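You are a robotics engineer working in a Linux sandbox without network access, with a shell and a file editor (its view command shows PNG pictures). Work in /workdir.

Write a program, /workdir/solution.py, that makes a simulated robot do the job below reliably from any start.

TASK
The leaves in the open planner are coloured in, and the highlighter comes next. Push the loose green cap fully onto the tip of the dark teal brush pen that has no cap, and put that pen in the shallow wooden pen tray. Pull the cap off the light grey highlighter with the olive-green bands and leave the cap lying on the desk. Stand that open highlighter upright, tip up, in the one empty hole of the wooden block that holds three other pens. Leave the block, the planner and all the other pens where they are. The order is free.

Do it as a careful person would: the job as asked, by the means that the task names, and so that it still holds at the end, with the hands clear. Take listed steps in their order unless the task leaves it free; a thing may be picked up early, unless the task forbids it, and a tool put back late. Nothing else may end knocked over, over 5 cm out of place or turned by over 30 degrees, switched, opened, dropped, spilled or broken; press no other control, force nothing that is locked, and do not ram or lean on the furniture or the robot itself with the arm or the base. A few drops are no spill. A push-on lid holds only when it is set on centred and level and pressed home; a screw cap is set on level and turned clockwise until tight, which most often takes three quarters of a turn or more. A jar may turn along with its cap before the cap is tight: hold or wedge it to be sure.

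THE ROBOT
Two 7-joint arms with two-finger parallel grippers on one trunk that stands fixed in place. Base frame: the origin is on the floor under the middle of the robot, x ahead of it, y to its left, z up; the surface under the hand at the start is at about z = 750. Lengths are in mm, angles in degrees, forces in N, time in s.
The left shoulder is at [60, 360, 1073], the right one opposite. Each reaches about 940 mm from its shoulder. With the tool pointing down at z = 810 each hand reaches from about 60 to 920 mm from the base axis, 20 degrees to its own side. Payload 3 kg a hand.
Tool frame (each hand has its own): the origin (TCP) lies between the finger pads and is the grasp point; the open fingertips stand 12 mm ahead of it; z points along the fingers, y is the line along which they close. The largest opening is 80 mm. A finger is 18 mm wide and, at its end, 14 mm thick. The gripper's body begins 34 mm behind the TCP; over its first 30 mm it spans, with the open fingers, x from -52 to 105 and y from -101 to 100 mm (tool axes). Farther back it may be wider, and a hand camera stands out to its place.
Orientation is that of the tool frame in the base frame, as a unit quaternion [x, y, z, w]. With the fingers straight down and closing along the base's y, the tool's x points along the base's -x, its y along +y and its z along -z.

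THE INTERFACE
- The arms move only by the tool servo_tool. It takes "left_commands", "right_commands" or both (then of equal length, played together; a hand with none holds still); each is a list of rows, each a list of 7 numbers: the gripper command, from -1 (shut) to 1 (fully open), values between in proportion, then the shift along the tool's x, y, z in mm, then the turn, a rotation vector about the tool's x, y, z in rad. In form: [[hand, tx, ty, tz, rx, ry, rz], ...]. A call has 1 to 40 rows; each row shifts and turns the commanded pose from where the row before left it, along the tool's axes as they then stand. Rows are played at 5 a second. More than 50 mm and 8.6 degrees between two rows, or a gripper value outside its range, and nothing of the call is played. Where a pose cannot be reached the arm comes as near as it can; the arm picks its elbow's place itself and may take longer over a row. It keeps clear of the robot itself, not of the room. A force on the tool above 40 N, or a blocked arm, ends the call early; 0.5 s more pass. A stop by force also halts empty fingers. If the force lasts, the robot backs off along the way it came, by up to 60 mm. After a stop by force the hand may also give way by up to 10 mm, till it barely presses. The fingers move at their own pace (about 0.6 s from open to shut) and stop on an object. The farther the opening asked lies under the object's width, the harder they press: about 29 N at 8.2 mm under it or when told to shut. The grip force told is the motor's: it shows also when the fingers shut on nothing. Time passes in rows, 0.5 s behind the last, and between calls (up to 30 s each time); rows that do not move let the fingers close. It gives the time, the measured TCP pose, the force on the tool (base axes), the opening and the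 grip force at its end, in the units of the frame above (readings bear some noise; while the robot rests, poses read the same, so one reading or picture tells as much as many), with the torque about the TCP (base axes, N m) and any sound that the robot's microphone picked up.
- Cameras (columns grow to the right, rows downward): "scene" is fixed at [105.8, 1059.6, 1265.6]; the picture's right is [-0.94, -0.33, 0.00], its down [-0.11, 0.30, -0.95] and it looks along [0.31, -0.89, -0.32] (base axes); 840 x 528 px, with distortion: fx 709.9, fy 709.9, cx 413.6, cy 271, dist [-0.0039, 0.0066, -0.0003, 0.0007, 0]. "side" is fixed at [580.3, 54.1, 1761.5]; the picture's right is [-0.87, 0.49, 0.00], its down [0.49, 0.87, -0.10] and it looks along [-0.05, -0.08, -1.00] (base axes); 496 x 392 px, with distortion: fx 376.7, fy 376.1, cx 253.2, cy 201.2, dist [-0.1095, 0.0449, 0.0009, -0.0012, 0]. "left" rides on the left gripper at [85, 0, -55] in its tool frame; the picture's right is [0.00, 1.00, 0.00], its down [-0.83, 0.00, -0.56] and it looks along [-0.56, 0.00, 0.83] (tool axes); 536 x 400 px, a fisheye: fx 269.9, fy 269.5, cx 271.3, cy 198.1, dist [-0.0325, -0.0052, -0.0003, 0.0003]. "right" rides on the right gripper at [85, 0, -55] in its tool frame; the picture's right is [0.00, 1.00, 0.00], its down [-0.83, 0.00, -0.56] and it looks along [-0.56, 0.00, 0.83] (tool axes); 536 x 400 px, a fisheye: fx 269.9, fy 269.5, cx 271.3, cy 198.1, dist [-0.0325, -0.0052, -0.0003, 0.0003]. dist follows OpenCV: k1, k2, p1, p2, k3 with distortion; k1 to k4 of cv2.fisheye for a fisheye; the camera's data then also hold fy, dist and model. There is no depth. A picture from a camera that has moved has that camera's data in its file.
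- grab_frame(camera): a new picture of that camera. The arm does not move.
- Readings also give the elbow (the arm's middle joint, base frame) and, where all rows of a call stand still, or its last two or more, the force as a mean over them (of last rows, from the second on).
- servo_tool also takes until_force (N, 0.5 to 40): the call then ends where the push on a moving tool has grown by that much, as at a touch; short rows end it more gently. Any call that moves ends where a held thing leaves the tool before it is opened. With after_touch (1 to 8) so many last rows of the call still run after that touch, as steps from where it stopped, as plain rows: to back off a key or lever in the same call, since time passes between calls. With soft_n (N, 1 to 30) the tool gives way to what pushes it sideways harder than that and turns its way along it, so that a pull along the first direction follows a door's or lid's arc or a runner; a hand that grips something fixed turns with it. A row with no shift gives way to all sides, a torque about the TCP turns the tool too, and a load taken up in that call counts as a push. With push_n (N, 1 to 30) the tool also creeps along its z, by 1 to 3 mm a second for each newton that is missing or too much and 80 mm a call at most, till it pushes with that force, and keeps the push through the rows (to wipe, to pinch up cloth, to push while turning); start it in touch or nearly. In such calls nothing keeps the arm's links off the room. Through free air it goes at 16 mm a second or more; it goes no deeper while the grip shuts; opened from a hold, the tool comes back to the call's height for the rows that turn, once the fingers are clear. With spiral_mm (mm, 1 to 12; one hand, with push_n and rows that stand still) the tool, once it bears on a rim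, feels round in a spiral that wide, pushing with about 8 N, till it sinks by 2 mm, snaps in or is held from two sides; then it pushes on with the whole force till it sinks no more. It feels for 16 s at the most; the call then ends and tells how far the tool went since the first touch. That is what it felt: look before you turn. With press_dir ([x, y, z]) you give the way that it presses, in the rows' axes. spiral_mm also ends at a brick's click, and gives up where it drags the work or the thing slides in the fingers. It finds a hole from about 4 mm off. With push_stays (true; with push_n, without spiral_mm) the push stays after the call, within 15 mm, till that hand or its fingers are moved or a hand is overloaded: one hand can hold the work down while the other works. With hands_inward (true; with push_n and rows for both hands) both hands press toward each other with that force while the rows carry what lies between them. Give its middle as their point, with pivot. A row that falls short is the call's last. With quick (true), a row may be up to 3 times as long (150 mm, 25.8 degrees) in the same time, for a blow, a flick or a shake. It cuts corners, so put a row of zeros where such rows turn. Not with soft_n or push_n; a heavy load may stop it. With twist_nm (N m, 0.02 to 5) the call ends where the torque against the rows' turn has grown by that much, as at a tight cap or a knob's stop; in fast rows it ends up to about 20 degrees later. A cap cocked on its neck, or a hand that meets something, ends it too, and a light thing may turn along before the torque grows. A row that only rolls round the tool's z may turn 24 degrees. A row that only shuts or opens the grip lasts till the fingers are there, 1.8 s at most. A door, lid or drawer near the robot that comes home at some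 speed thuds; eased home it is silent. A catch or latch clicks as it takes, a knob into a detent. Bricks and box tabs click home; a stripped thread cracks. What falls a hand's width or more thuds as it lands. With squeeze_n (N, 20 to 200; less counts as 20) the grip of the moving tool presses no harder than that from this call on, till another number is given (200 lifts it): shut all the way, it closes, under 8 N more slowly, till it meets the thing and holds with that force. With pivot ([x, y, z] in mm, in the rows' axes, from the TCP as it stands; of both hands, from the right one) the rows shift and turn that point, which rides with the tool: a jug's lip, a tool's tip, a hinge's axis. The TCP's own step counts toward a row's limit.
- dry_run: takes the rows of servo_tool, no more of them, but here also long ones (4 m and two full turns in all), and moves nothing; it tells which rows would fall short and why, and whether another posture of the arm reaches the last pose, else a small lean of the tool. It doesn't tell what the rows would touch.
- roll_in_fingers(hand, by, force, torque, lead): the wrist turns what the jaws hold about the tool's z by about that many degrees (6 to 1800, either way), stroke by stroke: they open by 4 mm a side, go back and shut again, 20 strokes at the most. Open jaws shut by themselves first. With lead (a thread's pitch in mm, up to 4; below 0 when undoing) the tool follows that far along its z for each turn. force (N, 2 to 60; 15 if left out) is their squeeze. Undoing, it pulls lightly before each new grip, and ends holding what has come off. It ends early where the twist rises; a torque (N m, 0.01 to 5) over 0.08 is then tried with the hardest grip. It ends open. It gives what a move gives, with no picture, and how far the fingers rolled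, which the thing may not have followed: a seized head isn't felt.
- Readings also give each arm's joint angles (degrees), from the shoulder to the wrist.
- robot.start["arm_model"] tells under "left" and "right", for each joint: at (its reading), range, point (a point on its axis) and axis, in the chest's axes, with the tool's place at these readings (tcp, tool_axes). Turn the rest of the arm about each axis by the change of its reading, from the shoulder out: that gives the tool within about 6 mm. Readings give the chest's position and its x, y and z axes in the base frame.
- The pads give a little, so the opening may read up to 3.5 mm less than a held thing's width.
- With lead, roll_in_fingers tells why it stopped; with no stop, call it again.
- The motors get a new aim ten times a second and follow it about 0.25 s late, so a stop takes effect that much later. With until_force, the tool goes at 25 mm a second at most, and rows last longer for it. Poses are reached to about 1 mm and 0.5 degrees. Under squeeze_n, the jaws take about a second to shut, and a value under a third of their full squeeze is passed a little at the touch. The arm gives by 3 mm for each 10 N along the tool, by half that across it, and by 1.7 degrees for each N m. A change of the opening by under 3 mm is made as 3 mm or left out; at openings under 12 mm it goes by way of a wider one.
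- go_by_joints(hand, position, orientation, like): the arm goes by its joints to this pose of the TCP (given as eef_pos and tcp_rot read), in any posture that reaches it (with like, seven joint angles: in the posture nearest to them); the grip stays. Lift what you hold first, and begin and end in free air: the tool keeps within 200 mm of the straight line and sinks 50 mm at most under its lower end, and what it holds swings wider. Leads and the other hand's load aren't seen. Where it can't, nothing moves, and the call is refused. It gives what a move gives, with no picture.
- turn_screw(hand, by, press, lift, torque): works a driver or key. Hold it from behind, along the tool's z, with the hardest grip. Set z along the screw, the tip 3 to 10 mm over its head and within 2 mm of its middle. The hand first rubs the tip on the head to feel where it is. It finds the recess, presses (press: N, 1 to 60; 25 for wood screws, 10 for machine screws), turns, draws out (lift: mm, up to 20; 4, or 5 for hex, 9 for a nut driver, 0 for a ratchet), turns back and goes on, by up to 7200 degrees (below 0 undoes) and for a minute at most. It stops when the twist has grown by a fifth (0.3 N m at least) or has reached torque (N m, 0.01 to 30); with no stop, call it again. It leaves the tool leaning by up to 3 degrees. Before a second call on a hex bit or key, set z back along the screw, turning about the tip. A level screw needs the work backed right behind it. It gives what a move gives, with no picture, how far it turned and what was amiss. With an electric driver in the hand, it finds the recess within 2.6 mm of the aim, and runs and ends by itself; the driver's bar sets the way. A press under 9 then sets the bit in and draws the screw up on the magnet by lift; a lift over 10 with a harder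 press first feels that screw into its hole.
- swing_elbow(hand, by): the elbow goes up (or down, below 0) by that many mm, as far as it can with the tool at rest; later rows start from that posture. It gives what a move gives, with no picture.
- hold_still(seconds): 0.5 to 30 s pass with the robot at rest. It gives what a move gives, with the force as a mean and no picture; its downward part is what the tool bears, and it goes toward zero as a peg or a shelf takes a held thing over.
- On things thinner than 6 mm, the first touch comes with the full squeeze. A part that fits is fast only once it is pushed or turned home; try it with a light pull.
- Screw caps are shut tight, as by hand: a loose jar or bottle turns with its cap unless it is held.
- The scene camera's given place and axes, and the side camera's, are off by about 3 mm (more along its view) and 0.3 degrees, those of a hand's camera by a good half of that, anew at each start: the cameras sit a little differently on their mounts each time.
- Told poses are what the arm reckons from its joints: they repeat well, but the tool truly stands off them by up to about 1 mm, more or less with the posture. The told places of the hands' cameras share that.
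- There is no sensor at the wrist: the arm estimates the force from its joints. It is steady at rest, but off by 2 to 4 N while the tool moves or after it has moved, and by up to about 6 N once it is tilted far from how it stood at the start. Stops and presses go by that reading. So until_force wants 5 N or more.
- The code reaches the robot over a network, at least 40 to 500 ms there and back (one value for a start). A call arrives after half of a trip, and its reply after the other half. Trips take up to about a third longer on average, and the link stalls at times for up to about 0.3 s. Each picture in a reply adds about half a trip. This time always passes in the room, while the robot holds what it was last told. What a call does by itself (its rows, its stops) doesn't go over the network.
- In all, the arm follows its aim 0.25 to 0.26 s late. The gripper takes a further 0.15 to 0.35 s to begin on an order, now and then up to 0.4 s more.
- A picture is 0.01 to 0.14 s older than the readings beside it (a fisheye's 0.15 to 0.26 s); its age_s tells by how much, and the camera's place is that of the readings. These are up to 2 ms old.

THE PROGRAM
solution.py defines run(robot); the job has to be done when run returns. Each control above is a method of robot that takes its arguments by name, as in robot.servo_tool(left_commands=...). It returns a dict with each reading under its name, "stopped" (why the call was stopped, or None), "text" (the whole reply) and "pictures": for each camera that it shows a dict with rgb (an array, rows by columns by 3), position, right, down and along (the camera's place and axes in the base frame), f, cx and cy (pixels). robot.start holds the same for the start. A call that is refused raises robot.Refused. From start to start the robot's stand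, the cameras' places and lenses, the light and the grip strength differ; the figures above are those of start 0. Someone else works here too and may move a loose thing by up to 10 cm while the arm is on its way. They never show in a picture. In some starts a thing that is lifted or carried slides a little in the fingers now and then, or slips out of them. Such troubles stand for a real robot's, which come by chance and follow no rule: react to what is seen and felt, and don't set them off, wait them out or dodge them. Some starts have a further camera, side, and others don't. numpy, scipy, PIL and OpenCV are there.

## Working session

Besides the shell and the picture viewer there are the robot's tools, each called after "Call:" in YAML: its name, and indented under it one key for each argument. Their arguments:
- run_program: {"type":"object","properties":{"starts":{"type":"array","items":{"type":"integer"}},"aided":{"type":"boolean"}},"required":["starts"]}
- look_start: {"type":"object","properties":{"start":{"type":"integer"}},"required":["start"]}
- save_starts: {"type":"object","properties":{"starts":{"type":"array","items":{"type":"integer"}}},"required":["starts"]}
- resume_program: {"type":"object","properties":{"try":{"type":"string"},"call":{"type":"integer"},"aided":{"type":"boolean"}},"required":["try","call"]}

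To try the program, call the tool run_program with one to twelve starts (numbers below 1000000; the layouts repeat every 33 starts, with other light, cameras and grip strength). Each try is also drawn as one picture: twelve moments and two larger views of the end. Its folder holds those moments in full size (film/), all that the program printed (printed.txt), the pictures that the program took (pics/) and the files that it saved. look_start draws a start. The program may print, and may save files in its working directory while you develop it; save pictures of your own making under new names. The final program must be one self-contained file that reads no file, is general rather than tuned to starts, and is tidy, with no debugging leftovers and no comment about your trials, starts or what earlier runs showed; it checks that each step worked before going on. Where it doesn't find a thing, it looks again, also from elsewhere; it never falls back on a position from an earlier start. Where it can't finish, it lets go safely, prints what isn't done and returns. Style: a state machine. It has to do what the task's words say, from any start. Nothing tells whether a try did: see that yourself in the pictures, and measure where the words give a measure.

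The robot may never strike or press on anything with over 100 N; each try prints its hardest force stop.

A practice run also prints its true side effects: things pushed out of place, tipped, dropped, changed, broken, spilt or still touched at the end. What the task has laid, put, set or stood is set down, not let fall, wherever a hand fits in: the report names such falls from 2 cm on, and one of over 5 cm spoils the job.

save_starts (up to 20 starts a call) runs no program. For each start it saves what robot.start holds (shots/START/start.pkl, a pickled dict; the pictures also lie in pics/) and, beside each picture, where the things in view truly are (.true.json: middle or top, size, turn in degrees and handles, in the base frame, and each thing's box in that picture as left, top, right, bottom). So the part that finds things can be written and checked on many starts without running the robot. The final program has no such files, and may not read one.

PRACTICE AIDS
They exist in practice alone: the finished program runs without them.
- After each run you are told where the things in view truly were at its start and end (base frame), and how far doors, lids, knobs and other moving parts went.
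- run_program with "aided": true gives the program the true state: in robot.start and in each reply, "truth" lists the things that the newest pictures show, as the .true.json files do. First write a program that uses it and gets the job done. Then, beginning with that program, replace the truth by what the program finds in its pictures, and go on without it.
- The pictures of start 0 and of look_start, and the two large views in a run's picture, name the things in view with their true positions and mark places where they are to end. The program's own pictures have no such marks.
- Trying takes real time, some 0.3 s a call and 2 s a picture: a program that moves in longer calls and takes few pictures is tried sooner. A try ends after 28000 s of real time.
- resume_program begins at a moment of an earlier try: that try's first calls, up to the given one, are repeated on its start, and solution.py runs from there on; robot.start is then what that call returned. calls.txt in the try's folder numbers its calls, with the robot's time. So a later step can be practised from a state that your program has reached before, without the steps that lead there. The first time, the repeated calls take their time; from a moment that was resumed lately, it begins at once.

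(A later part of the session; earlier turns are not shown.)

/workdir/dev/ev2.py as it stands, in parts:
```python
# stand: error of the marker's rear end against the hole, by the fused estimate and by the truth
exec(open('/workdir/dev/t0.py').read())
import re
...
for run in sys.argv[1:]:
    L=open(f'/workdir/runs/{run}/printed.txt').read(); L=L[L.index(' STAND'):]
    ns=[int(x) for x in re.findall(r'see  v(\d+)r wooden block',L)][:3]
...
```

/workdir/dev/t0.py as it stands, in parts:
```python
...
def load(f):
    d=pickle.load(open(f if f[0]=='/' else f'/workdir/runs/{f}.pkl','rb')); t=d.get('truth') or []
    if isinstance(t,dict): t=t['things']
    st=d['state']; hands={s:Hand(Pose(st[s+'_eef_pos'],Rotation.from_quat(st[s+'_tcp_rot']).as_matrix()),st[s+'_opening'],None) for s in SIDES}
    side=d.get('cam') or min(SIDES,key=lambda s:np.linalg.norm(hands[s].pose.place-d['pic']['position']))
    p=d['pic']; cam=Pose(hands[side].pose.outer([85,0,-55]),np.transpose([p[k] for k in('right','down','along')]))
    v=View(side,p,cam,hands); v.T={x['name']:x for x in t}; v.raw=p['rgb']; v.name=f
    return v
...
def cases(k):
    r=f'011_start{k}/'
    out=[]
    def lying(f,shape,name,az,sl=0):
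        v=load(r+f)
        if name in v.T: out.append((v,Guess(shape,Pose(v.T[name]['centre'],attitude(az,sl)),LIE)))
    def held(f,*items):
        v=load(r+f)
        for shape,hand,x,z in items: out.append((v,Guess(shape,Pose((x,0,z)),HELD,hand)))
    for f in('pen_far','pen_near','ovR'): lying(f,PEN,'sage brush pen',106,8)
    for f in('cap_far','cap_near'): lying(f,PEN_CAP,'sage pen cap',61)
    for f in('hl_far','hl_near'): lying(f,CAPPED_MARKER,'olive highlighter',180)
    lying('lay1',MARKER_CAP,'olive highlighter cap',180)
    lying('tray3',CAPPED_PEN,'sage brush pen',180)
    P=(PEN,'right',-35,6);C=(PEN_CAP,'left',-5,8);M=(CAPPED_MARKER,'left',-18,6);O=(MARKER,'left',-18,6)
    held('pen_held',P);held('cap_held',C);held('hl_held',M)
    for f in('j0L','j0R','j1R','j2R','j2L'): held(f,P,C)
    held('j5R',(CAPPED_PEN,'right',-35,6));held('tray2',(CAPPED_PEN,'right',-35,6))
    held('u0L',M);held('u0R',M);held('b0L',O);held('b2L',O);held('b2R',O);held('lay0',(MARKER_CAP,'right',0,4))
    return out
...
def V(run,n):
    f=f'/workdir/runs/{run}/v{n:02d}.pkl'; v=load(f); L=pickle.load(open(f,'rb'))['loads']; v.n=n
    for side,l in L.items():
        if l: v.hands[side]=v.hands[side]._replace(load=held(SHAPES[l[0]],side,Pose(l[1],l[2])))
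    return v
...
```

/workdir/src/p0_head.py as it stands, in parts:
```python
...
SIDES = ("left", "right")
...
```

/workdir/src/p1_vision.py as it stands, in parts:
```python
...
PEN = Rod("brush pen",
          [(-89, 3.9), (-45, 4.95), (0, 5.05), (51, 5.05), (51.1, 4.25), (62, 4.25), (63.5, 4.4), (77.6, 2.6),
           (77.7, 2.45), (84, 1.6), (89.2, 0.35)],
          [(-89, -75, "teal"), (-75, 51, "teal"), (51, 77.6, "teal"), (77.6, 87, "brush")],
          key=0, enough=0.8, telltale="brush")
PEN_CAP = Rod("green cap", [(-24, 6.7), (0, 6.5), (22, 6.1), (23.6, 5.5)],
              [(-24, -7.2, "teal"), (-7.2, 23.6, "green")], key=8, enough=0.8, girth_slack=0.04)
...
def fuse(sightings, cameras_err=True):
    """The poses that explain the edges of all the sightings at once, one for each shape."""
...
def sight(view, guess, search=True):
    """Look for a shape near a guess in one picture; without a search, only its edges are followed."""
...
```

```bash
cd /workdir && cat > dev/ev3.py <<'E'
# mate: error of the cap's mouth against the pen's tip
exec(open('/workdir/dev/t0.py').read())
import re
def good(view,ld):
    s=sight(view,ld); return s if s.score>0.6 and s.share>0.05 else None
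out={}
for run in sys.argv[1:]:
    L=open(f'/workdir/runs/{run}/printed.txt').read(); L=L[L.rindex(' MATE'):L.index(' PRESS')]
    ns=sorted({int(x) for x in re.findall(r'see  v(\d+)[lr] green cap',L)})
    for mode,(cz,pz) in dict(old=(1.5,1.5),z3=(3,3),z4=(4.5,3)).items():
        v=V(run,ns[0]); lds={'left':v.hands['left'].load._replace(slack=(3.5,0.8,cz,0,3,0.5)),'right':v.hands['right'].load._replace(slack=(0.8,0.8,pz,0,3,0.5))}
        vs=[V(run,n) for n in ns]; S=[good(v,lds[s]) for v in vs for s in SIDES]; po=fuse(list(filter(None,S))); v=vs[-1]
        C=v.hands['left'].pose*po[PEN_CAP]; P=v.hands['right'].pose*po[PEN]
        tc,tp=v.T['sage pen cap'],v.T['sage brush pen']
        e=(C.place-tc['centre'])-(P.place-tp['centre']); out.setdefault(mode,[]).append(e)
        print(run,mode,e,'tilts',tc['tilt'],tp['tilt'],np.degrees(np.arccos(abs(C.axes[2,0]))).round(1),np.degrees(np.arccos(abs(P.axes[2,0]))).round(1),[s and round(s.score,2) for s in S])
for m,e in out.items(): print(m,np.mean(e,0),np.std(e,0),np.abs(e).max(0))
E
python3 dev/ev3.py 020_start9 020_start36 020_start37 020_start38 019_start25 019_start27 019_start28 019_start29 019_start30 019_start31 019_start32 019_start34 019_start35 | sed 's/np.float64//g'
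```

```text
020_start9 old [-0.29 -0.39  0.89] tilts 1 0 0.8 0.5 [(0.94), (0.96), (0.67), (0.97), (0.84), (0.88), (0.97), (0.98)]
020_start9 z3 [-0.28 -0.76  0.88] tilts 1 0 0.9 0.6 [(0.94), (0.96), (0.67), (0.97), (0.93), (0.87), (0.97), (0.98)]
020_start9 z4 [-0.28 -0.81  0.88] tilts 1 0 0.9 0.6 [(0.94), (0.96), (0.68), (0.97), (0.93), (0.87), (0.97), (0.98)]
020_start36 old [-0.51 -0.14  0.58] tilts 3 0 2.9 0.5 [(0.93), (0.95), (0.79), (0.98), (0.88), (0.9), (0.98), (0.98)]
020_start36 z3 [-0.48 -0.24  0.54] tilts 3 0 3.1 0.5 [(0.93), (0.95), (0.79), (0.98), (0.95), (0.9), (0.97), (0.98)]
020_start36 z4 [-0.48 -0.28  0.54] tilts 3 0 3.2 0.5 [(0.91), (0.95), (0.79), (0.98), (0.95), (0.9), (0.97), (0.98)]
020_start37 old [0.29 0.22 0.72] tilts 2 0 1.4 0.3 [(0.81), (0.94), (0.98), (0.99), (0.92), (0.81), (0.98), (0.98)]
020_start37 z3 [0.46 0.51 0.69] tilts 2 0 1.7 0.2 [(0.69), (0.94), (0.97), (0.99), (0.92), None, (0.98), (0.98)]
020_start37 z4 [0.46 0.52 0.69] tilts 2 0 1.7 0.2 [(0.68), (0.94), (0.97), (0.99), (0.92), None, (0.98), (0.98)]
020_start38 old [0.41 0.6  1.52] tilts 3 0 2.0 0.2 [(0.79), (0.95), (0.98), (0.97), (0.95), None, (0.98), (0.97)]
020_start38 z3 [0.4  0.56 1.52] tilts 3 0 2.0 0.2 [(0.87), (0.95), (0.97), (0.97), (0.94), None, (0.99), (0.97)]
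020_start38 z4 [0.42 0.58 1.5 ] tilts 3 0 2.1 0.2 [(0.87), (0.95), (0.97), (0.97), (0.94), None, (0.99), (0.97)]
019_start25 old [-0.1   0.1   0.88] tilts 0 0 0.5 0.5 [(0.81), (0.97), (0.79), (0.98), (0.99), None, (0.98), (0.97)]
019_start25 z3 [-0.13  0.05  0.85] tilts 0 0 0.4 0.5 [(0.79), (0.97), (0.77), (0.98), (0.99), None, (0.98), (0.97)]
019_start25 z4 [-0.12  0.05  0.85] tilts 0 0 0.4 0.5 [(0.79), (0.97), (0.77), (0.98), (0.99), None, (0.98), (0.97)]
019_start27 old [-0.06  1.31  1.1 ] tilts 5 1 5.2 0.6 [(0.92), (0.96), (0.94), (0.98), (0.91), None, (0.97), (0.98)]
019_start27 z3 [-0.03  1.49  1.08] tilts 5 1 5.2 0.5 [(0.84), (0.96), (0.94), (0.98), (0.91), None, (0.97), (0.98)]
019_start27 z4 [-0.02  1.51  1.11] tilts 5 1 5.2 0.5 [(0.84), (0.96), (0.94), (0.98), (0.91), None, (0.97), (0.98)]
019_start28 old [0.62 0.26 1.08] tilts 3 1 3.0 1.3 [(0.85), (0.96), (0.91), (0.99), (0.94), None, (0.88), (0.98)]
019_start28 z3 [0.67 0.39 1.06] tilts 3 1 3.0 1.3 [(0.85), (0.96), (0.91), (0.99), (0.97), None, (0.89), (0.98)]
019_start28 z4 [0.66 0.39 1.06] tilts 3 1 3.1 1.3 [(0.87), (0.96), (0.91), (0.99), (0.98), None, (0.89), (0.98)]
019_start29 old [ 0.21 -0.3   0.73] tilts 3 1 2.7 0.9 [(0.91), (0.96), (0.72), (0.98), (0.92), None, (0.89), (0.99)]
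019_start29 z3 [ 0.21 -0.12  0.73] tilts 3 1 2.8 0.8 [(0.91), (0.96), (0.71), (0.98), (0.94), None, (0.98), (0.99)]
019_start29 z4 [ 0.2  -0.1   0.74] tilts 3 1 2.8 0.8 [(0.91), (0.96), (0.72), (0.98), (0.89), None, (0.98), (0.99)]
019_start30 old [0.08 0.61 1.43] tilts 2 2 2.3 2.1 [(0.86), (0.97), (0.75), (0.96), (0.94), (0.83), (0.93), (0.94)]
019_start30 z3 [0.06 0.5  1.43] tilts 2 2 2.3 2.1 [(0.85), (0.97), (0.75), (0.96), (0.99), (0.91), (0.93), (0.94)]
019_start30 z4 [0.07 0.45 1.41] tilts 2 2 2.4 2.1 [(0.87), (0.97), (0.76), (0.96), (0.99), (0.91), (0.93), (0.94)]
019_start31 old [0.03 1.68 0.1 ] tilts 0 1 0.5 0.8 [(0.76), (0.97), (0.95), (0.98), (0.93), (0.91), (0.98), (0.97)]
019_start31 z3 [0.11 1.7  0.07] tilts 0 1 0.5 0.8 [(0.78), (0.97), (0.95), (0.98), (0.93), (0.91), (0.98), (0.97)]
019_start31 z4 [0.07 1.67 0.08] tilts 0 1 0.5 0.8 [(0.75), (0.97), (0.95), (0.98), (0.92), (0.91), (0.98), (0.97)]
019_start32 old [-0.37  0.96  0.91] tilts 1 0 1.5 0.6 [(0.89), (0.96), (0.86), (0.98), (0.98), (0.86), (0.97), (0.99)]
019_start32 z3 [-0.35  0.76  0.94] tilts 1 0 1.4 0.5 [(0.89), (0.96), (0.85), (0.98), (0.98), (0.86), (0.97), (0.99)]
019_start32 z4 [-0.31  0.66  0.95] tilts 1 0 1.4 0.5 [(0.89), (0.96), (0.85), (0.98), (0.98), (0.86), (0.98), (0.99)]
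019_start34 old [-0.48 -0.28  1.28] tilts 1 1 0.6 0.6 [(0.91), (0.97), (0.88), (0.98), (0.98), (0.9), (0.99), (0.98)]
019_start34 z3 [-0.19  0.01  1.09] tilts 1 1 0.7 0.5 [(0.95), (0.97), (0.88), (0.98), (0.98), (0.9), (0.99), (0.98)]
019_start34 z4 [-0.47 -0.32  1.3 ] tilts 1 1 0.6 0.6 [(0.96), (0.97), (0.88), (0.98), (0.98), (0.9), (0.99), (0.98)]
019_start35 old [-0.12  0.82  0.54] tilts 1 1 0.6 1.0 [(0.84), (0.95), (0.96), (0.99), (0.94), (0.84), (0.92), (0.99)]
019_start35 z3 [-0.1   0.87  0.54] tilts 1 1 0.6 1.1 [(0.78), (0.95), (0.97), (0.99), (0.94), (0.86), (0.92), (0.99)]
019_start35 z4 [-0.09  0.88  0.53] tilts 1 1 0.6 1.1 [(0.78), (0.95), (0.96), (0.99), (0.94), (0.86), (0.92), (0.99)]
old [-0.02  0.42  0.9 ] [0.33 0.62 0.37] [0.62 1.68 1.52]
z3 [0.03 0.44 0.88] [0.32 0.65 0.37] [0.67 1.7  1.52]
z4 [0.01 0.4  0.9 ] [0.34 0.68 0.38] [0.66 1.67 1.5 ]
```

```bash
cd /workdir && wc -l src/*.py && cat src/p0_head.py src/p1_vision.py
```

```text
   82 src/p0_head.py
  431 src/p1_vision.py
  205 src/p2_rig.py
  617 src/p3_job.py
 1335 total
"""Cap the brush pen and lay it in the tray; uncap the highlighter and stand it in the block.

Lengths are in mm, angles in degrees, forces in N.
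"""
from collections import Counter, namedtuple
from functools import partial
from itertools import product

import cv2
import numpy as np
from scipy.optimize import least_squares
from scipy.spatial.transform import Rotation

DESK = 750.0
UP = np.array([0.0, 0.0, 1.0])
SIDES = ("left", "right")


# ---------------------------------------------------------------- geometry

def unit(vector):
    return vector / (np.linalg.norm(vector, axis=-1, keepdims=True) + 1e-9)


def level(azimuth):
    """The level unit vector with this azimuth."""
    return np.array([np.cos(np.radians(azimuth)), np.sin(np.radians(azimuth)), 0.0])


def azimuth_of(vector):
    return np.degrees(np.arctan2(vector[1], vector[0]))


def wrap(angle):
    return (angle + 180.0) % 360.0 - 180.0


def turn(rotation_vector):
    return Rotation.from_rotvec(rotation_vector, degrees=True).as_matrix()


def attitude(heading, pitch=0.0, lean=0.0):
    """Axes with z down and x at the heading; pitch lifts x, lean rolls about the heading."""
    return Rotation.from_euler("ZXY", [heading, lean, -pitch], degrees=True).as_matrix() * [1, -1, -1]


def angles_of(axes):
    """Heading, pitch and lean: the inverse of attitude()."""
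    heading, lean, pitch = Rotation.from_matrix(axes * [1, -1, -1]).as_euler("ZXY", degrees=True)
    return np.array([heading, -pitch, lean])


class Pose:
    """A place and three axes, the columns of a matrix."""

    def __init__(self, place=(0.0, 0.0, 0.0), axes=np.eye(3)):
        self.place = np.array(place, float)
        self.axes = np.array(axes, float)

    def __mul__(self, other):
        return Pose(self.outer(other.place), self.axes @ other.axes)

    def inverse(self):
        return Pose(self.inner(np.zeros(3)), self.axes.T)

    def outer(self, points):
        return np.asarray(points) @ self.axes.T + self.place

    def inner(self, points):
        return (np.asarray(points) - self.place) @ self.axes

    def along(self, distance):
        """The point at this distance along the x axis."""
        return self.place + distance * self.axes[:, 0]

    def shifted(self, shift):
        return Pose(self.place + shift, self.axes)

    def nudged(self, change):
        """Shifted along and turned about its own axes."""
        return self * Pose(change[:3], turn(change[3:6]))


# ---------------------------------------------------------------- pictures

# The range of each paint in log R/G, log G/B and log brightness against the desk.
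PAINTS = {
    "teal": ((-1.0, -0.19), (-0.2, 0.14), (-2.4, -0.05)),
    "green": ((-0.22, -0.07), (0.14, 0.6), (-1.7, 0.1)),
    "brush": ((-0.1, 0.03), (0.0, 0.3), (-1.6, -0.15)),
    "grey": ((-0.09, 0.09), (-0.1, 0.2), (-0.75, 0.3)),
    "band": ((-0.05, 0.11), (0.33, 0.85), (-1.3, 0.3)),
    "slate": ((-0.16, -0.03), (-0.12, 0.08), (-1.1, 0.05)),
    "wood": ((0.13, 0.36), (0.3, 0.8), (-0.7, 0.6)),
    "paper": ((-0.08, 0.05), (-0.12, 0.14), (-0.25, 9.0)),
    "pale": ((0.1, 0.19), (0.21, 0.34), (-0.3, 0.6)),
    "dark": ((-0.04, 1.0), (-1.0, 1.5), (-9.0, -0.55)),
}
PAINT_FADE = np.array([0.08, 0.1, 0.3])
DESK_TINT = np.array([0.21, 0.48])

Hand = namedtuple("Hand", "pose opening load")


def hand_boxes(opening):
    """Boxes in the tool frame that hide what lies behind them: body, pads and finger links."""
    half = opening / 2
    boxes = [((-32, -100, -100), (26, 100, -36))]
    for low, high in (((-10, half, -11), (10, half + 16, 13)), ((-10, half + 9, -40), (11, half + 29, -5))):
        boxes += [(low, high), ((low[0], -high[1], low[2]), (high[0], -low[1], high[2]))]
    return boxes


class View:
    """A picture from a hand's camera, with a map of how well each pixel matches each paint."""

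    def __init__(self, side, picture, camera, hands):
        self.side, self.camera, self.hands = side, camera, hands
        self.focal = np.array([picture["f"], picture["fy"]])
        self.centre = np.array([picture["cx"], picture["cy"]])
        self.bend = np.r_[picture["dist"][3::-1], 1.0]
        self.rgb = cv2.GaussianBlur(np.asarray(picture["rgb"], np.float32), (0, 0), 0.7)
        self.maps = self._paint_maps()

    def _paint_maps(self):
        logs = np.log(self.rgb + 4)
        tone = np.dstack([-np.diff(logs, axis=2), logs.mean(axis=2)])
        glare = self.rgb[..., 0] > 247
        desk = (np.abs(tone[..., :2] - DESK_TINT) < (0.17, 0.25)).all(axis=2) & (tone[..., 2] > 4) & ~glare
        tone -= np.median(tone[desk], axis=0) - np.r_[DESK_TINT, 0] if desk.mean() > 0.02 else (0, 0, 4.8)
        tone[glare, 0] = 0.45 * tone[glare, 1]
        maps = {}
        for name, ranges in PAINTS.items():
            low, high = np.transpose(ranges)
            maps[name] = np.clip(1 - np.maximum(low - tone, tone - high) / PAINT_FADE, 0, 1).prod(axis=2)
        maps["thing"] = 1 - np.maximum(maps["wood"], maps["paper"])
        slope = sum(cv2.Sobel(logs, -1, k, 1 - k, scale=0.125) ** 2 for k in (0, 1)).mean(axis=2)
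        maps["edge"] = slope / (slope + 0.04 ** 2)
        maps["shade"] = np.clip(0.3 + (cv2.GaussianBlur(tone[..., 2], (0, 0), 4) - tone[..., 2]) / 0.2, 0, 1)
        return {name: image.astype(np.float32) for name, image in maps.items()}

    def project(self, points, camera=None):
        rays = (camera or self.camera).inner(points)
        aside = np.hypot(rays[..., :1], rays[..., 1:2]) + 1e-9
        angle = np.arctan2(aside, rays[..., 2:])
        return rays[..., :2] / aside * angle * np.polyval(self.bend, angle ** 2) * self.focal + self.centre

    def paint_at(self, paint, points):
        return sample(self.maps[paint], self.project(points))

    def sees(self, points, through=None):
        """Which points lie in the picture, hidden neither by a hand nor by its load (but for hand `through`)."""
        pixels = self.project(points)
        seen = ((pixels > 2) & (pixels < np.array(self.rgb.shape[1::-1]) - 3)).all(axis=-1)
        seen &= unit(self.camera.inner(points))[..., 2] > 0.52
        for side, hand in self.hands.items():
            blinds = [(hand.pose, box) for box in hand_boxes(hand.opening)]
            if hand.load and side != through:
                rod = hand.load.shape
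                blinds.append((hand.pose * hand.load.pose, ((rod.rear, -7, -5), (rod.front, 7, 5))))
            for frame, (low, high) in blinds:
                eye = frame.inner(self.camera.place)
                rays = frame.inner(points) - eye + 1e-9
                first, second = (low - eye) / rays, (high - eye) / rays
                enter, leave = np.minimum(first, second).max(axis=-1), np.maximum(first, second).min(axis=-1)
                seen &= (enter > leave) | (enter > 1) | (leave < 0)
        return seen

    def pixel_size(self, point):
        return np.linalg.norm(point - self.camera.place) / self.focal[0]


def sample(image, pixels):
    pixels = np.asarray(pixels, np.float32)
    return cv2.remap(image, pixels[..., 0], pixels[..., 1], cv2.INTER_LINEAR)


def grid(xs, ys, z):
    """Points on a level plane, as an array of len(xs) by len(ys)."""
    return np.stack(np.meshgrid(xs, ys, [z], indexing="ij"), axis=-1)[:, :, 0].astype(float)


# ---------------------------------------------------------------- shapes
#
# A shape gives, in its own frame and for a camera at `eye`,
#   probes: groups of points that show a paint (weight above 0) or don't (below 0),
#   marks:  points on its outline, each with the directions across and along the outline.
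# A search over a whole picture starts from its `key`, a point and a paint, with the origin at
# height `rest` over the desk; it goes in steps of `grain` and through `sweep` degrees, and a
# score of `enough` counts as found.

Probe = namedtuple("Probe", "paint weight points")


class Rod:
    """A pen or a cap: a radius and paints along its x axis; a telltale paint sets it apart from look-alikes."""

    rest, grain, sweep, slack = 10.0, 2.0, 360, (4, 3, 6, 0, 4, 3)

    def __init__(self, name, profile, paints, key, enough, girth_slack=0.01, telltale=None):
        self.name, self.profile, self.paints, self.telltale = name, profile, paints, telltale
        self.enough, self.girth_slack = enough, girth_slack
        self.key = next((np.array([key, 0.0, 0.0]), paint) for low, high, paint in paints if low <= key <= high)
        self.stations, self.radii = np.transpose(profile)
        self.rear, self.front = self.stations[[0, -1]]

    def capped(self, name, cap, middle, key):
        """This pen with the middle of a cap at the given station."""
        mouth = middle + cap.rear
        profile = [(s, r) for s, r in self.profile if s <= mouth] + [(s + middle + 0.01, r) for s, r in cap.profile]
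        paints = [(low, min(high, mouth), paint) for low, high, paint in self.paints if low < mouth]
        paints += [(low + middle, high + middle, paint) for low, high, paint in cap.paints]
        return Rod(name, profile, paints, key, self.enough, cap.girth_slack)

    def beyond(self, station):
        """The part of this pen between a station and its tip."""
        profile = [(station, self.radius(station))] + [(s, r) for s, r in self.profile if s > station]
        paints = [(max(low, station), high, paint) for low, high, paint in self.paints if high > station]
        return Rod(self.name, profile, paints, self.key[0][0], self.enough)

    def radius(self, station):
        return np.interp(station, self.stations, self.radii)

    def _surface(self, eye, stations, across, extra=0.0):
        """Points on the side that faces the eye; across runs from -1 to 1 between the outlines."""
        facing = unit(eye * [0, 1, 1])
        sideways = np.cross([1, 0, 0], facing)
        stations = np.asarray(stations, float)[:, None]
        radius = self.radius(stations) + extra
        return np.vstack([stations * [1, 0, 0] + radius * (k * sideways + np.sqrt(1 - k * k) * facing)
                          for k in across])

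    def _end(self, eye, outward, beyond=0.0):
        """Where the outline crosses the axis at the rear (outward -1) or the front (1)."""
        stations, rims = np.tile(self.stations, 2), np.r_[self.radii, -self.radii]
        last = np.argmax(outward * np.arctan2(stations - eye[0], np.hypot(*eye[1:]) - rims))
        return np.array([[stations[last] + outward * beyond, 0, 0]]) + rims[last] * unit(eye * [0, 1, 1])

    def probes(self, eye, pixel, lying):
        margin = 0.8 + 1.2 * pixel
        groups = []
        for low, high, paint in self.paints:
            count = int(np.clip((high - low) / 4, 2, 24))
            stations = low + (high - low) * (np.arange(count) + 0.5) / count
            weight = np.sqrt(high - low) * (2.2 if paint == self.telltale else 1)
            groups.append(Probe(paint, weight, self._surface(eye, stations, (-0.5, 0, 0.5))))
            groups.append(Probe(paint, -0.7 * weight, self._surface(eye, stations, (-1, 1), margin)))
        for outward, paint in ((-1, self.paints[0][2]), (1, self.paints[-1][2])):
            groups.append(Probe(paint, -4.0, np.vstack([self._end(eye, outward, margin + k) for k in (0, 2, 5)])))
        outline = self._surface(eye, np.linspace(self.rear + 1, self.front - 1, 24), (-1, 1))
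        groups.append(Probe("edge", 0.5 * credit(groups), outline))
        for outward in (-1, 1) if lying else ():
            beyond = [self._end(eye, outward, margin + k) + [0, y, 0] for k in (1, 4, 8, 13) for y in (-4, 0, 4)]
            groups.append(Probe("thing", -0.3 * credit(groups), np.vstack(beyond)))
        return groups

    def marks(self, eye):
        # Stations at even steps in the picture, and none at a shoulder.
        distance = np.hypot(*eye[1:])
        bearings = np.arctan2([self.rear + 2 - eye[0], self.front - 2 - eye[0]], distance)
        stations = eye[0] + distance * np.tan(np.arange(*bearings, 0.015))
        stations = stations[np.abs(self.radius(stations + 1.5) - self.radius(stations - 1.5)) < 0.75]
        sides = self._surface(eye, stations, (-1, 1))
        rings = [a[1] for a, b in zip(self.paints, self.paints[1:]) if a[2] != b[2] and a[1] == b[0]]
        crossings = np.vstack(3 * [self._end(eye, -1), self._end(eye, 1)] + [self._surface(eye, rings, (-0.3, 0, 0.3))])
        ahead = self._surface(eye, stations + 1, (-1, 1)) - sides
        sideways = np.cross([1, 0, 0], unit(eye * [0, 1, 1]))
        return (np.vstack([sides, crossings]), np.vstack([unit(sides * [0, 1, 1]), [[1, 0, 0]] * len(crossings)]),
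                np.vstack([ahead, [sideways] * len(crossings)]))


def rectangle(half_x, half_y, z, count, middle_x=0.0):
    """Points round a level rectangle, each with the directions out of it and along its side."""
    points, directions = [], []
    for k in np.linspace(-1, 1, count + 2)[1:-1]:
        for sign in (-1, 1):
            points += [(middle_x + sign * half_x, k * half_y, z), (middle_x + k * half_x, sign * half_y, z)]
            directions += [(sign, 0, 0), (0, sign, 0)]
    return np.array(points), np.array(directions, float), np.cross(UP, directions)


class Tray:
    """The shallow pen tray, its x axis along the pens."""

    name, enough, girth_slack = "pen tray", 0.7, 0.0
    rest, grain, sweep, slack = 0.0, 4.0, 180, (4, 4, 0, 0, 0, 1.5)
    half, wall, floor, top = np.array([104.0, 125.0]), 5.0, 5.0, 16.0
    key = (np.array([99.0, 120.0, 16.0]), "edge")

    def ring(self, outside, count=10):
        return rectangle(*(self.half + outside), self.top, count)

    def probes(self, eye, pixel, lying):
        rim = self.ring(-self.wall / 2)[0]
        return [Probe("edge", 1.0, self.ring(-self.wall)[0]), Probe("shade", 1.0, self.ring(-self.wall - 2)[0]),
                Probe("wood", 0.7, rim), Probe("edge", 0.5, self.ring(0)[0]), Probe("shade", -1.0, rim),
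                Probe("edge", -1.0, self.ring(10)[0]), Probe("wood", 0.5, self.ring(22)[0])]

    def marks(self, eye):
        return self.ring(-self.wall, 20)


class Block:
    """The wooden block, its x axis along the row of holes and toward the empty one."""

    name, enough, girth_slack = "wooden block", 0.8, 0.0
    rest, grain, sweep, slack = 0.0, 2.5, 360, (3, 3, 0, 0, 0, 3)
    half, top, depth, pen_top = np.array([56.0, 23.0]), 58.0, 54.0, 140.0
    hole, hole_half, pens = np.array([39.0, 0.0, 58.0]), 7.0, (-39.0, -13.0, 13.0)
    key = (hole, "dark")

    def rim(self, outside, count):
        return rectangle(self.hole_half + outside, self.hole_half + outside, self.top, count, self.hole[0])

    def probes(self, eye, pixel, lying):
        shafts = np.array([(x, 0, z) for x in self.pens for z in np.linspace(self.top + 8, self.pen_top - 6, 7)])
        beside = np.cross(UP, unit((eye - shafts) * [1, 1, 0]))
        return [Probe("dark", 1.0, self.rim(-3.5, 2)[0]), Probe("dark", 1.0, shafts[:14]),
                Probe("pale", 2.0, self.rim(4.0, 3)[0]), Probe("thing", 1.0, shafts[14:]),
                Probe("teal", -2.0, shafts), Probe("edge", 1.0, self.rim(0, 3)[0]),
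                Probe("edge", 1.0, np.vstack([shafts - 5.5 * beside, shafts + 5.5 * beside])),
                Probe("pale", 2.0, rectangle(*(self.half - 5), self.top, 6)[0]),
                Probe("wood", 1.0, rectangle(*(self.half + 12), self.top, 6)[0])]

    def marks(self, eye):
        return [np.vstack(pair) for pair in zip(self.rim(0, 5), rectangle(*self.half, self.top, 3))]

    def solid(self):
        """Points on the block and its pens, to keep the hands away from."""
        pens = [(x, 0, z) for x in self.pens for z in np.linspace(self.top, self.pen_top, 9)]
        return np.vstack([rectangle(*self.half, z, 9)[0] for z in (15, 35, self.top)] + [pens])


PEN = Rod("brush pen",
          [(-89, 3.9), (-45, 4.95), (0, 5.05), (51, 5.05), (51.1, 4.25), (62, 4.25), (63.5, 4.4), (77.6, 2.6),
           (77.7, 2.45), (84, 1.6), (89.2, 0.35)],
          [(-89, -75, "teal"), (-75, 51, "teal"), (51, 77.6, "teal"), (77.6, 87, "brush")],
          key=0, enough=0.8, telltale="brush")
PEN_CAP = Rod("green cap", [(-24, 6.7), (0, 6.5), (22, 6.1), (23.6, 5.5)],
              [(-24, -7.2, "teal"), (-7.2, 23.6, "green")], key=8, enough=0.8, girth_slack=0.04)
MARKER = Rod("open highlighter",
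             [(-62.5, 3.8), (-59.5, 4.9), (-52, 5.35), (37.2, 5.5), (37.3, 4.35), (45, 4.35), (52, 3.65), (55, 3.1),
              (55.1, 2.05), (61.5, 1.4)],
             [(-62.5, 10, "grey"), (10, 15.4, "band"), (15.4, 19.1, "grey"), (19.1, 24.5, "band"),
              (24.5, 28, "grey"), (28, 33.5, "band"), (33.5, 55, "grey"), (55, 61.5, "band")], key=22, enough=0.7)
MARKER_CAP = Rod("highlighter's cap", [(-18, 5.75), (18, 5.55)], [(-18, 10, "slate"), (13.5, 18, "slate")],
                 key=-4, enough=0.7, girth_slack=0.02)
PEN_CAP_SEAT, MARKER_CAP_SEAT = 75.0, 55.4
CAPPED_PEN = PEN.capped("capped brush pen", PEN_CAP, PEN_CAP_SEAT, key=83)
CAPPED_MARKER = MARKER.capped("highlighter", MARKER_CAP, MARKER_CAP_SEAT, key=22)
TRAY, BLOCK = Tray(), Block()


# ---------------------------------------------------------------- fitting shapes to pictures

# A shape with a guess at its pose (in the base frame, or in the tool frame of `hand`) and the
# slack of that guess: shifts along and turns about the shape's own axes.
Guess = namedtuple("Guess", "shape pose slack hand", defaults=[None])
Edges = namedtuple("Edges", "points outward pixels normals weights")
Sighting = namedtuple("Sighting", "view guess pose score share edges")

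CAMERA_SLACK = np.array([1.5, 1.5, 1.5, 0.2, 0.2, 0.2])
SWELL_SLACK = 0.25  # pixels by which blur makes outlines swell or shrink


def carrier(view, guess):
    return view.hands[guess.hand].pose if guess.hand else Pose()


def visible(view, guess, pose, points):
    """A held thing lies midway between the pads, wherever the camera's error seems to put it."""
    if guess.hand:
        pose = Pose(pose.place * [1, 0, 1], pose.axes)
    return view.sees((carrier(view, guess) * pose).outer(points), through=guess.hand)


def credit(groups):
    return sum(max(group.weight, 0) for group in groups) + 1e-6


def visible_probes(view, guess, pose):
    """The probes that the camera can see, and their share of all."""
    placed = carrier(view, guess) * pose
    eye = placed.inner(view.camera.place)
    lying = not guess.hand and abs(placed.axes[2, 0]) < 0.5
    groups = guess.shape.probes(eye, view.pixel_size(placed.place), lying)
    seen = np.split(visible(view, guess, pose, np.vstack([group.points for group in groups])),
                    np.cumsum([len(group.points) for group in groups]))
    kept = []
    for (paint, weight, points), mask in zip(groups, seen):
        if guess.hand:  # at a grazing angle a pen only mirrors the desk, and end on it has no sides
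            mask = mask & (np.abs(unit(points - eye)[:, 0]) < (0.93 if paint == "edge" else 0.79))
        if mask.any():
            kept.append(Probe(paint, weight * mask.mean(), points[mask]))
    return kept, credit(kept) / credit(groups)


def match(view, groups, pose, changes):
    """For each change of the pose, how well the picture shows the probes: 1 at best."""
    turns = turn(changes[:, 3:6])
    total = np.zeros(len(changes))
    for group in groups:
        points = pose.outer(group.points @ turns.transpose(0, 2, 1) + changes[:, None, :3])
        total += group.weight * view.paint_at(group.paint, points).mean(axis=1)
    return total / credit(groups)


def settle(view, guess):
    """The pose near the guess that matches the picture best, by ever narrower random sampling."""
    random = np.random.default_rng(0)
    start = carrier(view, guess) * guess.pose
    mean, spread = np.zeros(6), np.eye(6)
    for _ in range(14):
        groups, _ = visible_probes(view, guess, guess.pose.nudged(mean * guess.slack))
        tries = random.multivariate_normal(mean, spread, 400)
        merit = match(view, groups, start, tries * guess.slack) - 0.006 * (tries ** 2).sum(axis=1)
        best = tries[np.argsort(-merit)[:25]]
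        mean, spread = best.mean(axis=0), 0.7 * np.cov(best.T) + 0.3 * spread
    return guess.pose.nudged(mean * guess.slack)


def find_edges(view, guess, pose):
    """For each visible mark, the strongest edge near where the pose puts it."""
    placed = carrier(view, guess) * pose
    points, across, along = guess.shape.marks(placed.inner(view.camera.place))
    seen, outward = visible(view, guess, pose, points), across[:, 0] == 0
    pixels, beside, ahead = (view.project(placed.outer(points + step)) for step in (0, across, along))
    tangents = unit(ahead - pixels)
    normals = beside - pixels - ((beside - pixels) * tangents).sum(axis=1, keepdims=True) * tangents
    # The search goes 5 pixels either way, and at least 3 mm for an end or a ring.
    strides = unit(normals) * np.maximum(0.6 * np.linalg.norm(normals, axis=1) * ~outward, 1)[:, None]
    steps = np.arange(-5.0, 5.1, 0.25)
    colours = sample(view.rgb, pixels[:, None] + steps[:, None] * strides[:, None])
    slope = np.linalg.norm(colours[:, 4:] - colours[:, :-4], axis=2)
    steps = steps[2:-2]
    peak = np.argmax(slope * np.exp(-(steps / 3.0) ** 2 / 2), axis=1)
    near = np.abs(steps - steps[peak, None]) <= 1.5
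    strength = (slope * near).max(axis=1)
    crest = np.maximum(slope - 0.6 * strength[:, None], 0) * near + 1e-9
    pixels = pixels + ((crest * steps).sum(axis=1) / crest.sum(axis=1))[:, None] * strides
    return Edges(*(column[seen] for column in (points, outward, pixels, unit(normals), strength / (strength + 15))))


def fuse(sightings, cameras_err=True):
    """The poses that explain the edges of all the sightings at once, one for each shape."""
    guesses = {s.guess.shape: s.guess for s in sightings}
    sides = sorted({s.view.side for s in sightings})
    slack = np.array([np.r_[g.slack, g.shape.girth_slack] for g in guesses.values()]
                     + [np.r_[CAMERA_SLACK * cameras_err, SWELL_SLACK]] * len(sides))

    def changes_of(x):
        return dict(zip([*guesses, *sides], x.reshape(slack.shape) * slack))

    def misfit(x, softness):
        changes, parts = changes_of(x), [x]
        for view, guess, *_, edges in sightings:
            change, error = changes[guess.shape], changes[view.side]
            pose = carrier(view, guess) * guesses[guess.shape].pose.nudged(change)
            points = pose.outer(edges.points * (1 + change[6] * np.array([0, 1, 1])))
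            off = ((view.project(points, view.camera.nudged(error)) - edges.pixels) * edges.normals).sum(axis=1)
            off += error[6] * edges.outward
            parts.append(edges.weights * np.sign(off) * softness * np.sqrt(np.log1p((off / softness) ** 2)) / 0.8)
        return np.concatenate(parts)

    x = np.zeros(slack.size)
    for softness in (6.0, 0.8):
        x = least_squares(misfit, x, args=(softness,), max_nfev=15).x
    return {shape: guess.pose.nudged(changes_of(x)[shape]) for shape, guess in guesses.items()}


def sight(view, guess, search=True):
    """Look for a shape near a guess in one picture; without a search, only its edges are followed."""
    loose = guess._replace(slack=np.hypot(guess.slack, [1.5, 1.5, 1.0, 0, 0.2, 0.2]))
    pose = settle(view, loose) if search else guess.pose
    for _ in range(2):
        near = loose._replace(pose=pose, slack=np.minimum(loose.slack, 3))
        pose = fuse([Sighting(view, near, pose, 0, 0, find_edges(view, guess, pose))], False)[guess.shape]
    groups, share = visible_probes(view, guess, pose)
    score = match(view, groups, carrier(view, guess) * pose, np.zeros((1, 6)))[0]
    return Sighting(view, guess, pose, score, share, find_edges(view, guess, pose))


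def scan(view, shape, count=3):
    """Sightings of a shape lying or standing anywhere on the desk in a picture."""
    key, paint = shape.key
    span = np.arange(-400, 400, shape.grain)
    cells = grid(view.camera.place[0] + span, view.camera.place[1] + span, DESK + shape.rest + key[2])
    seeds = cells[view.paint_at(paint, cells) > 0.4]
    seeds = seeds[view.sees(seeds) & (np.linalg.norm(seeds - view.camera.place, axis=1) < 520)]
    if not len(seeds):
        return []
    seeds = np.random.default_rng(0).permutation(seeds)[:4000]
    groups = shape.probes(400 * UP, 1.0, True)
    sieves = [group for group in groups if group.weight > 0][:4]
    reach = max(np.linalg.norm(group.points - key, axis=1).max() for group in groups)
    changes = []
    for heading in np.arange(0, shape.sweep, np.degrees(2 * shape.grain / reach)):
        axes = turn(heading * UP)
        places, merit = seeds - axes @ key, 0.0
        for (paint, _, points), keep in zip(sieves, (1200, 400, 150, 60)):
            merit = merit + view.paint_at(paint, places[:, None] + points[::len(points) // 7 + 1] @ axes.T).mean(axis=1)
            best = np.argsort(-merit)[:keep]
            places, merit = places[best], merit[best]
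        changes.append(np.hstack([places, np.tile(heading * UP, (len(places), 1))]))
    changes = np.vstack(changes)
    merit = match(view, groups, Pose(), changes)
    found = []
    while len(found) < count and merit.max() > 0.3:
        best = changes[np.argmax(merit)]
        found.append(sight(view, Guess(shape, Pose().nudged(best), shape.slack)))
        same = (np.linalg.norm(changes[:, :2] - best[:2], axis=1) < 20) & (np.abs(wrap(changes[:, 5] - best[5])) < 30)
        merit[same] = 0
    return sorted(found, key=lambda s: -s.score)
```

```bash
cd /workdir && cat src/p2_rig.py
```

```text
# ---------------------------------------------------------------- the arms

SHOULDERS = {"left": np.array([60.0, 360.0, 0.0]), "right": np.array([60.0, -360.0, 0.0])}
INWARD = {"left": 270.0, "right": 90.0}  # the heading of a level hand that points at the other one
OUTWARD = {"left": 1.0, "right": -1.0}  # the sign of y on a hand's own side
RESTS = {"left": (690.0, 100.0), "right": (650.0, -280.0)}
EASY_SPAN, FULL_SPAN = 770.0, 840.0
WIDE, SHUT = 80.0, 0.0
FINGERTIP, FINGER_HALF, WRIST = 12.0, 9.0, 210.0


class Trouble(Exception):
    """A step did not work as it should."""


class Blocked(Trouble):
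    """An arm could not follow its rows."""


def other(side):
    return SIDES[side == "left"]


def is_level(pose):
    return pose.axes[2, 2] > -0.5


def span(side, point):
    """The level distance of a point from a shoulder."""
    return np.linalg.norm((point - SHOULDERS[side])[..., :2], axis=-1)


def easy_heading(side, point):
    """The heading of a hand that points down over this point with its wrist in mid range."""
    return azimuth_of(point - SHOULDERS[side]) + (135.0 if side == "left" else 225.0)


def steering(side, pose):
    """Heading, pitch and lean, the heading counted within the range through which the wrist turns."""
    angles = angles_of(pose.axes)
    middle = INWARD[side] if is_level(pose) else easy_heading(side, pose.place)
    angles[0] = middle + wrap(angles[0] - middle)
    return angles


def backed(pose, distance):
    return pose.shifted(-distance * pose.axes[:, 2])


def raised(side, pose):
    """The pose well within reach, at a height where the hand and its load clear all that is on the desk."""
    rise = max(DESK + (260 if is_level(pose) else 190) - pose.place[2], 0)
    wrist = backed(pose, WRIST).place
    beyond = max(span(side, wrist) - EASY_SPAN, 0)
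    return pose.shifted(rise * UP - beyond * level(azimuth_of(wrist - SHOULDERS[side])))


def resting(side, hand_level):
    """Where a hand waits, and tips between pointing down and level: far from the desk's edges."""
    axes = attitude(INWARD[side], 90) if hand_level else attitude(INWARD[side] - 45 * OUTWARD[side])
    return raised(side, Pose((*RESTS[side], DESK), axes))


class Rig:
    """Both arms, what they hold and what the microphone heard."""

    def __init__(self, robot):
        self.robot, self.reading = robot, robot.start
        self.grips = dict.fromkeys(SIDES, WIDE)
        self.loads = dict.fromkeys(SIDES)
        self.dropped, self.sounds = {}, ""
        self.mounts = {}
        for side in SIDES:
            picture = robot.start["pictures"][side]
            camera = Pose(picture["position"], np.transpose([picture[axis] for axis in ("right", "down", "along")]))
            self.mounts[side] = self.pose(side).inverse() * camera

    def pose(self, side):
        return Pose(self.reading[side + "_eef_pos"], Rotation.from_quat(self.reading[side + "_tcp_rot"]).as_matrix())

    def opening(self, side):
        return self.reading[side + "_opening"]

    def load_pose(self, side):
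        return self.pose(side) * self.loads[side].pose

    def tool_for(self, side, pose):
        """The pose of the tool that gives its load this pose."""
        return pose * self.loads[side].pose.inverse()

    def look(self, side):
        picture = self._call(self.robot.grab_frame, camera=side)["pictures"][side]
        hands = {name: Hand(self.pose(name), self.opening(name), self.loads[name]) for name in SIDES}
        return View(side, picture, self.pose(side) * self.mounts[side], hands)

    def _call(self, control, **arguments):
        try:
            reply = control(**arguments)
        except self.robot.Refused as refusal:
            raise Trouble(f"a call was refused: {refusal}") from refusal
        self.sounds += " ".join(line for line in reply["text"].splitlines() if line.startswith("heard"))
        return reply

    def _rows(self, side, path, stride, swing=7.5):
        rows, here = [], self.pose(side)
        for goal in path:
            start, angles = here.place, steering(side, here)
            shift, change = goal.place - start, steering(side, goal) - angles
            count = int(np.ceil(max(np.linalg.norm(shift) / stride, np.linalg.norm(change) / swing, 0.1)))
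            for part in np.arange(1, count + 1) / count:
                there = Pose(start + part * shift, attitude(*(angles + part * change)))
                step, here = here.inverse() * there, there
                rows.append([*step.place, *Rotation.from_matrix(step.axes).as_rotvec()])
        return rows

    def _commands(self, side, rows):
        return {side + "_commands": [[self.grips[side] / 40 - 1, *map(float, row)] for row in rows]}

    def _play(self, rows, still, **options):
        """Play rows and then some that stand still; gives the reason if that ended early."""
        count = max(map(len, rows.values())) + still
        for first in range(0, count, 40):
            commands = {}
            for side, own in rows.items():
                commands.update(self._commands(side, (own + [[0] * 6] * (count - len(own)))[first:first + 40]))
            self.reading = self._call(self.robot.servo_tool, **commands, **options)
            self.check_loads()
            if "out of reach" in self.reading["text"]:
                raise Blocked("an arm cannot go where it was sent")
            if self.reading["stopped"]:
                return self.reading["stopped"]
        return None

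    def check_loads(self):
        lost = [side for side in SIDES if self.loads[side] and self.opening(side) < 4]
        for side in lost:
            self.dropped[self.loads[side].shape] = self.load_pose(side)
            self.loads[side] = None
        if lost:
            raise Trouble(f"the {lost[0]} hand has lost its load")

    def move(self, paths, stride=35.0):
        """Lead one hand or both straight from each pose of its path to the next."""
        stopped = self._play({side: self._rows(side, path, stride) for side, path in paths.items()}, still=2)
        if stopped:
            raise Trouble(stopped)

    def shift(self, side, shift, stride=15.0):
        self.move({side: [self.pose(side).shifted(shift)]}, stride)

    def touch(self, side, goal, force=5.0, stride=1.0):
        """Creep toward a pose; true if the hand or its load met something on the way."""
        return bool(self._play({side: self._rows(side, [goal], stride)}, still=0, until_force=force))

    def jaws(self, side, opening):
        self.grips[side] = opening
        if self._play({side: []}, still=4):
            self._play({side: []}, still=4)

    def release(self, side):
        self.loads[side] = None
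        self.jaws(side, min(self.opening(side) + 13, WIDE))

    def route(self, side, goal):
        here = self.pose(side)
        tipping = [resting(side, is_level(pose)) for pose in (here, goal)] if is_level(here) != is_level(goal) else []
        return [raised(side, here), *tipping, raised(side, goal), goal]

    def travel(self, goals):
        """Take the hands up, across and down to their goals; a hand that has none makes way first."""
        if self.pose("left").place[1] - self.pose("right").place[1] < 220:
            self.part()
        routes = {side: self.route(side, goal) for side, goal in goals.items()}
        for side in SIDES:
            if side not in goals:
                self.make_way(side, routes[other(side)])
        self.move(routes)

    def make_way(self, side, poses, gap=330.0):
        """Take a hand up and to its rest, or so much farther out that it keeps this gap from the poses."""
        here, outward = self.pose(side), OUTWARD[side]
        out = max(outward * RESTS[side][1], *(outward * pose.place[1] + gap for pose in poses))
        goal = resting(side, is_level(here) and out < 440)
        goal.place[1] = outward * out
        if outward * here.place[1] < out - 25 or here.place[2] < goal.place[2] - 25:
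            self.move({side: self.route(side, goal)})

    def part(self):
        """Take the hands apart, the higher one first; one that is held up steps out and tries again."""
        for side in sorted(SIDES, key=lambda side: -self.pose(side).place[2]):
            try:
                self.make_way(side, [self.pose(other(side))], gap=150)
            except Blocked:
                self.shift(side, (0, 60 * OUTWARD[side], 40))
                self.make_way(side, [self.pose(other(side))], gap=150)

    def reaches(self, side, goal):
        """Whether a hand can come to a pose along its fingers, with a little reach to spare."""
        if abs(steering(side, goal)[0] - easy_heading(side, goal.place)) > 172:
            return False
        goal = goal.shifted(6 * level(azimuth_of(goal.place - SHOULDERS[side])))
        rows = self._rows(side, self.route(side, backed(goal, 60)) + [goal], stride=200, swing=30)
        return "would fall short" not in self._call(self.robot.dry_run, **self._commands(side, rows))["text"]
```

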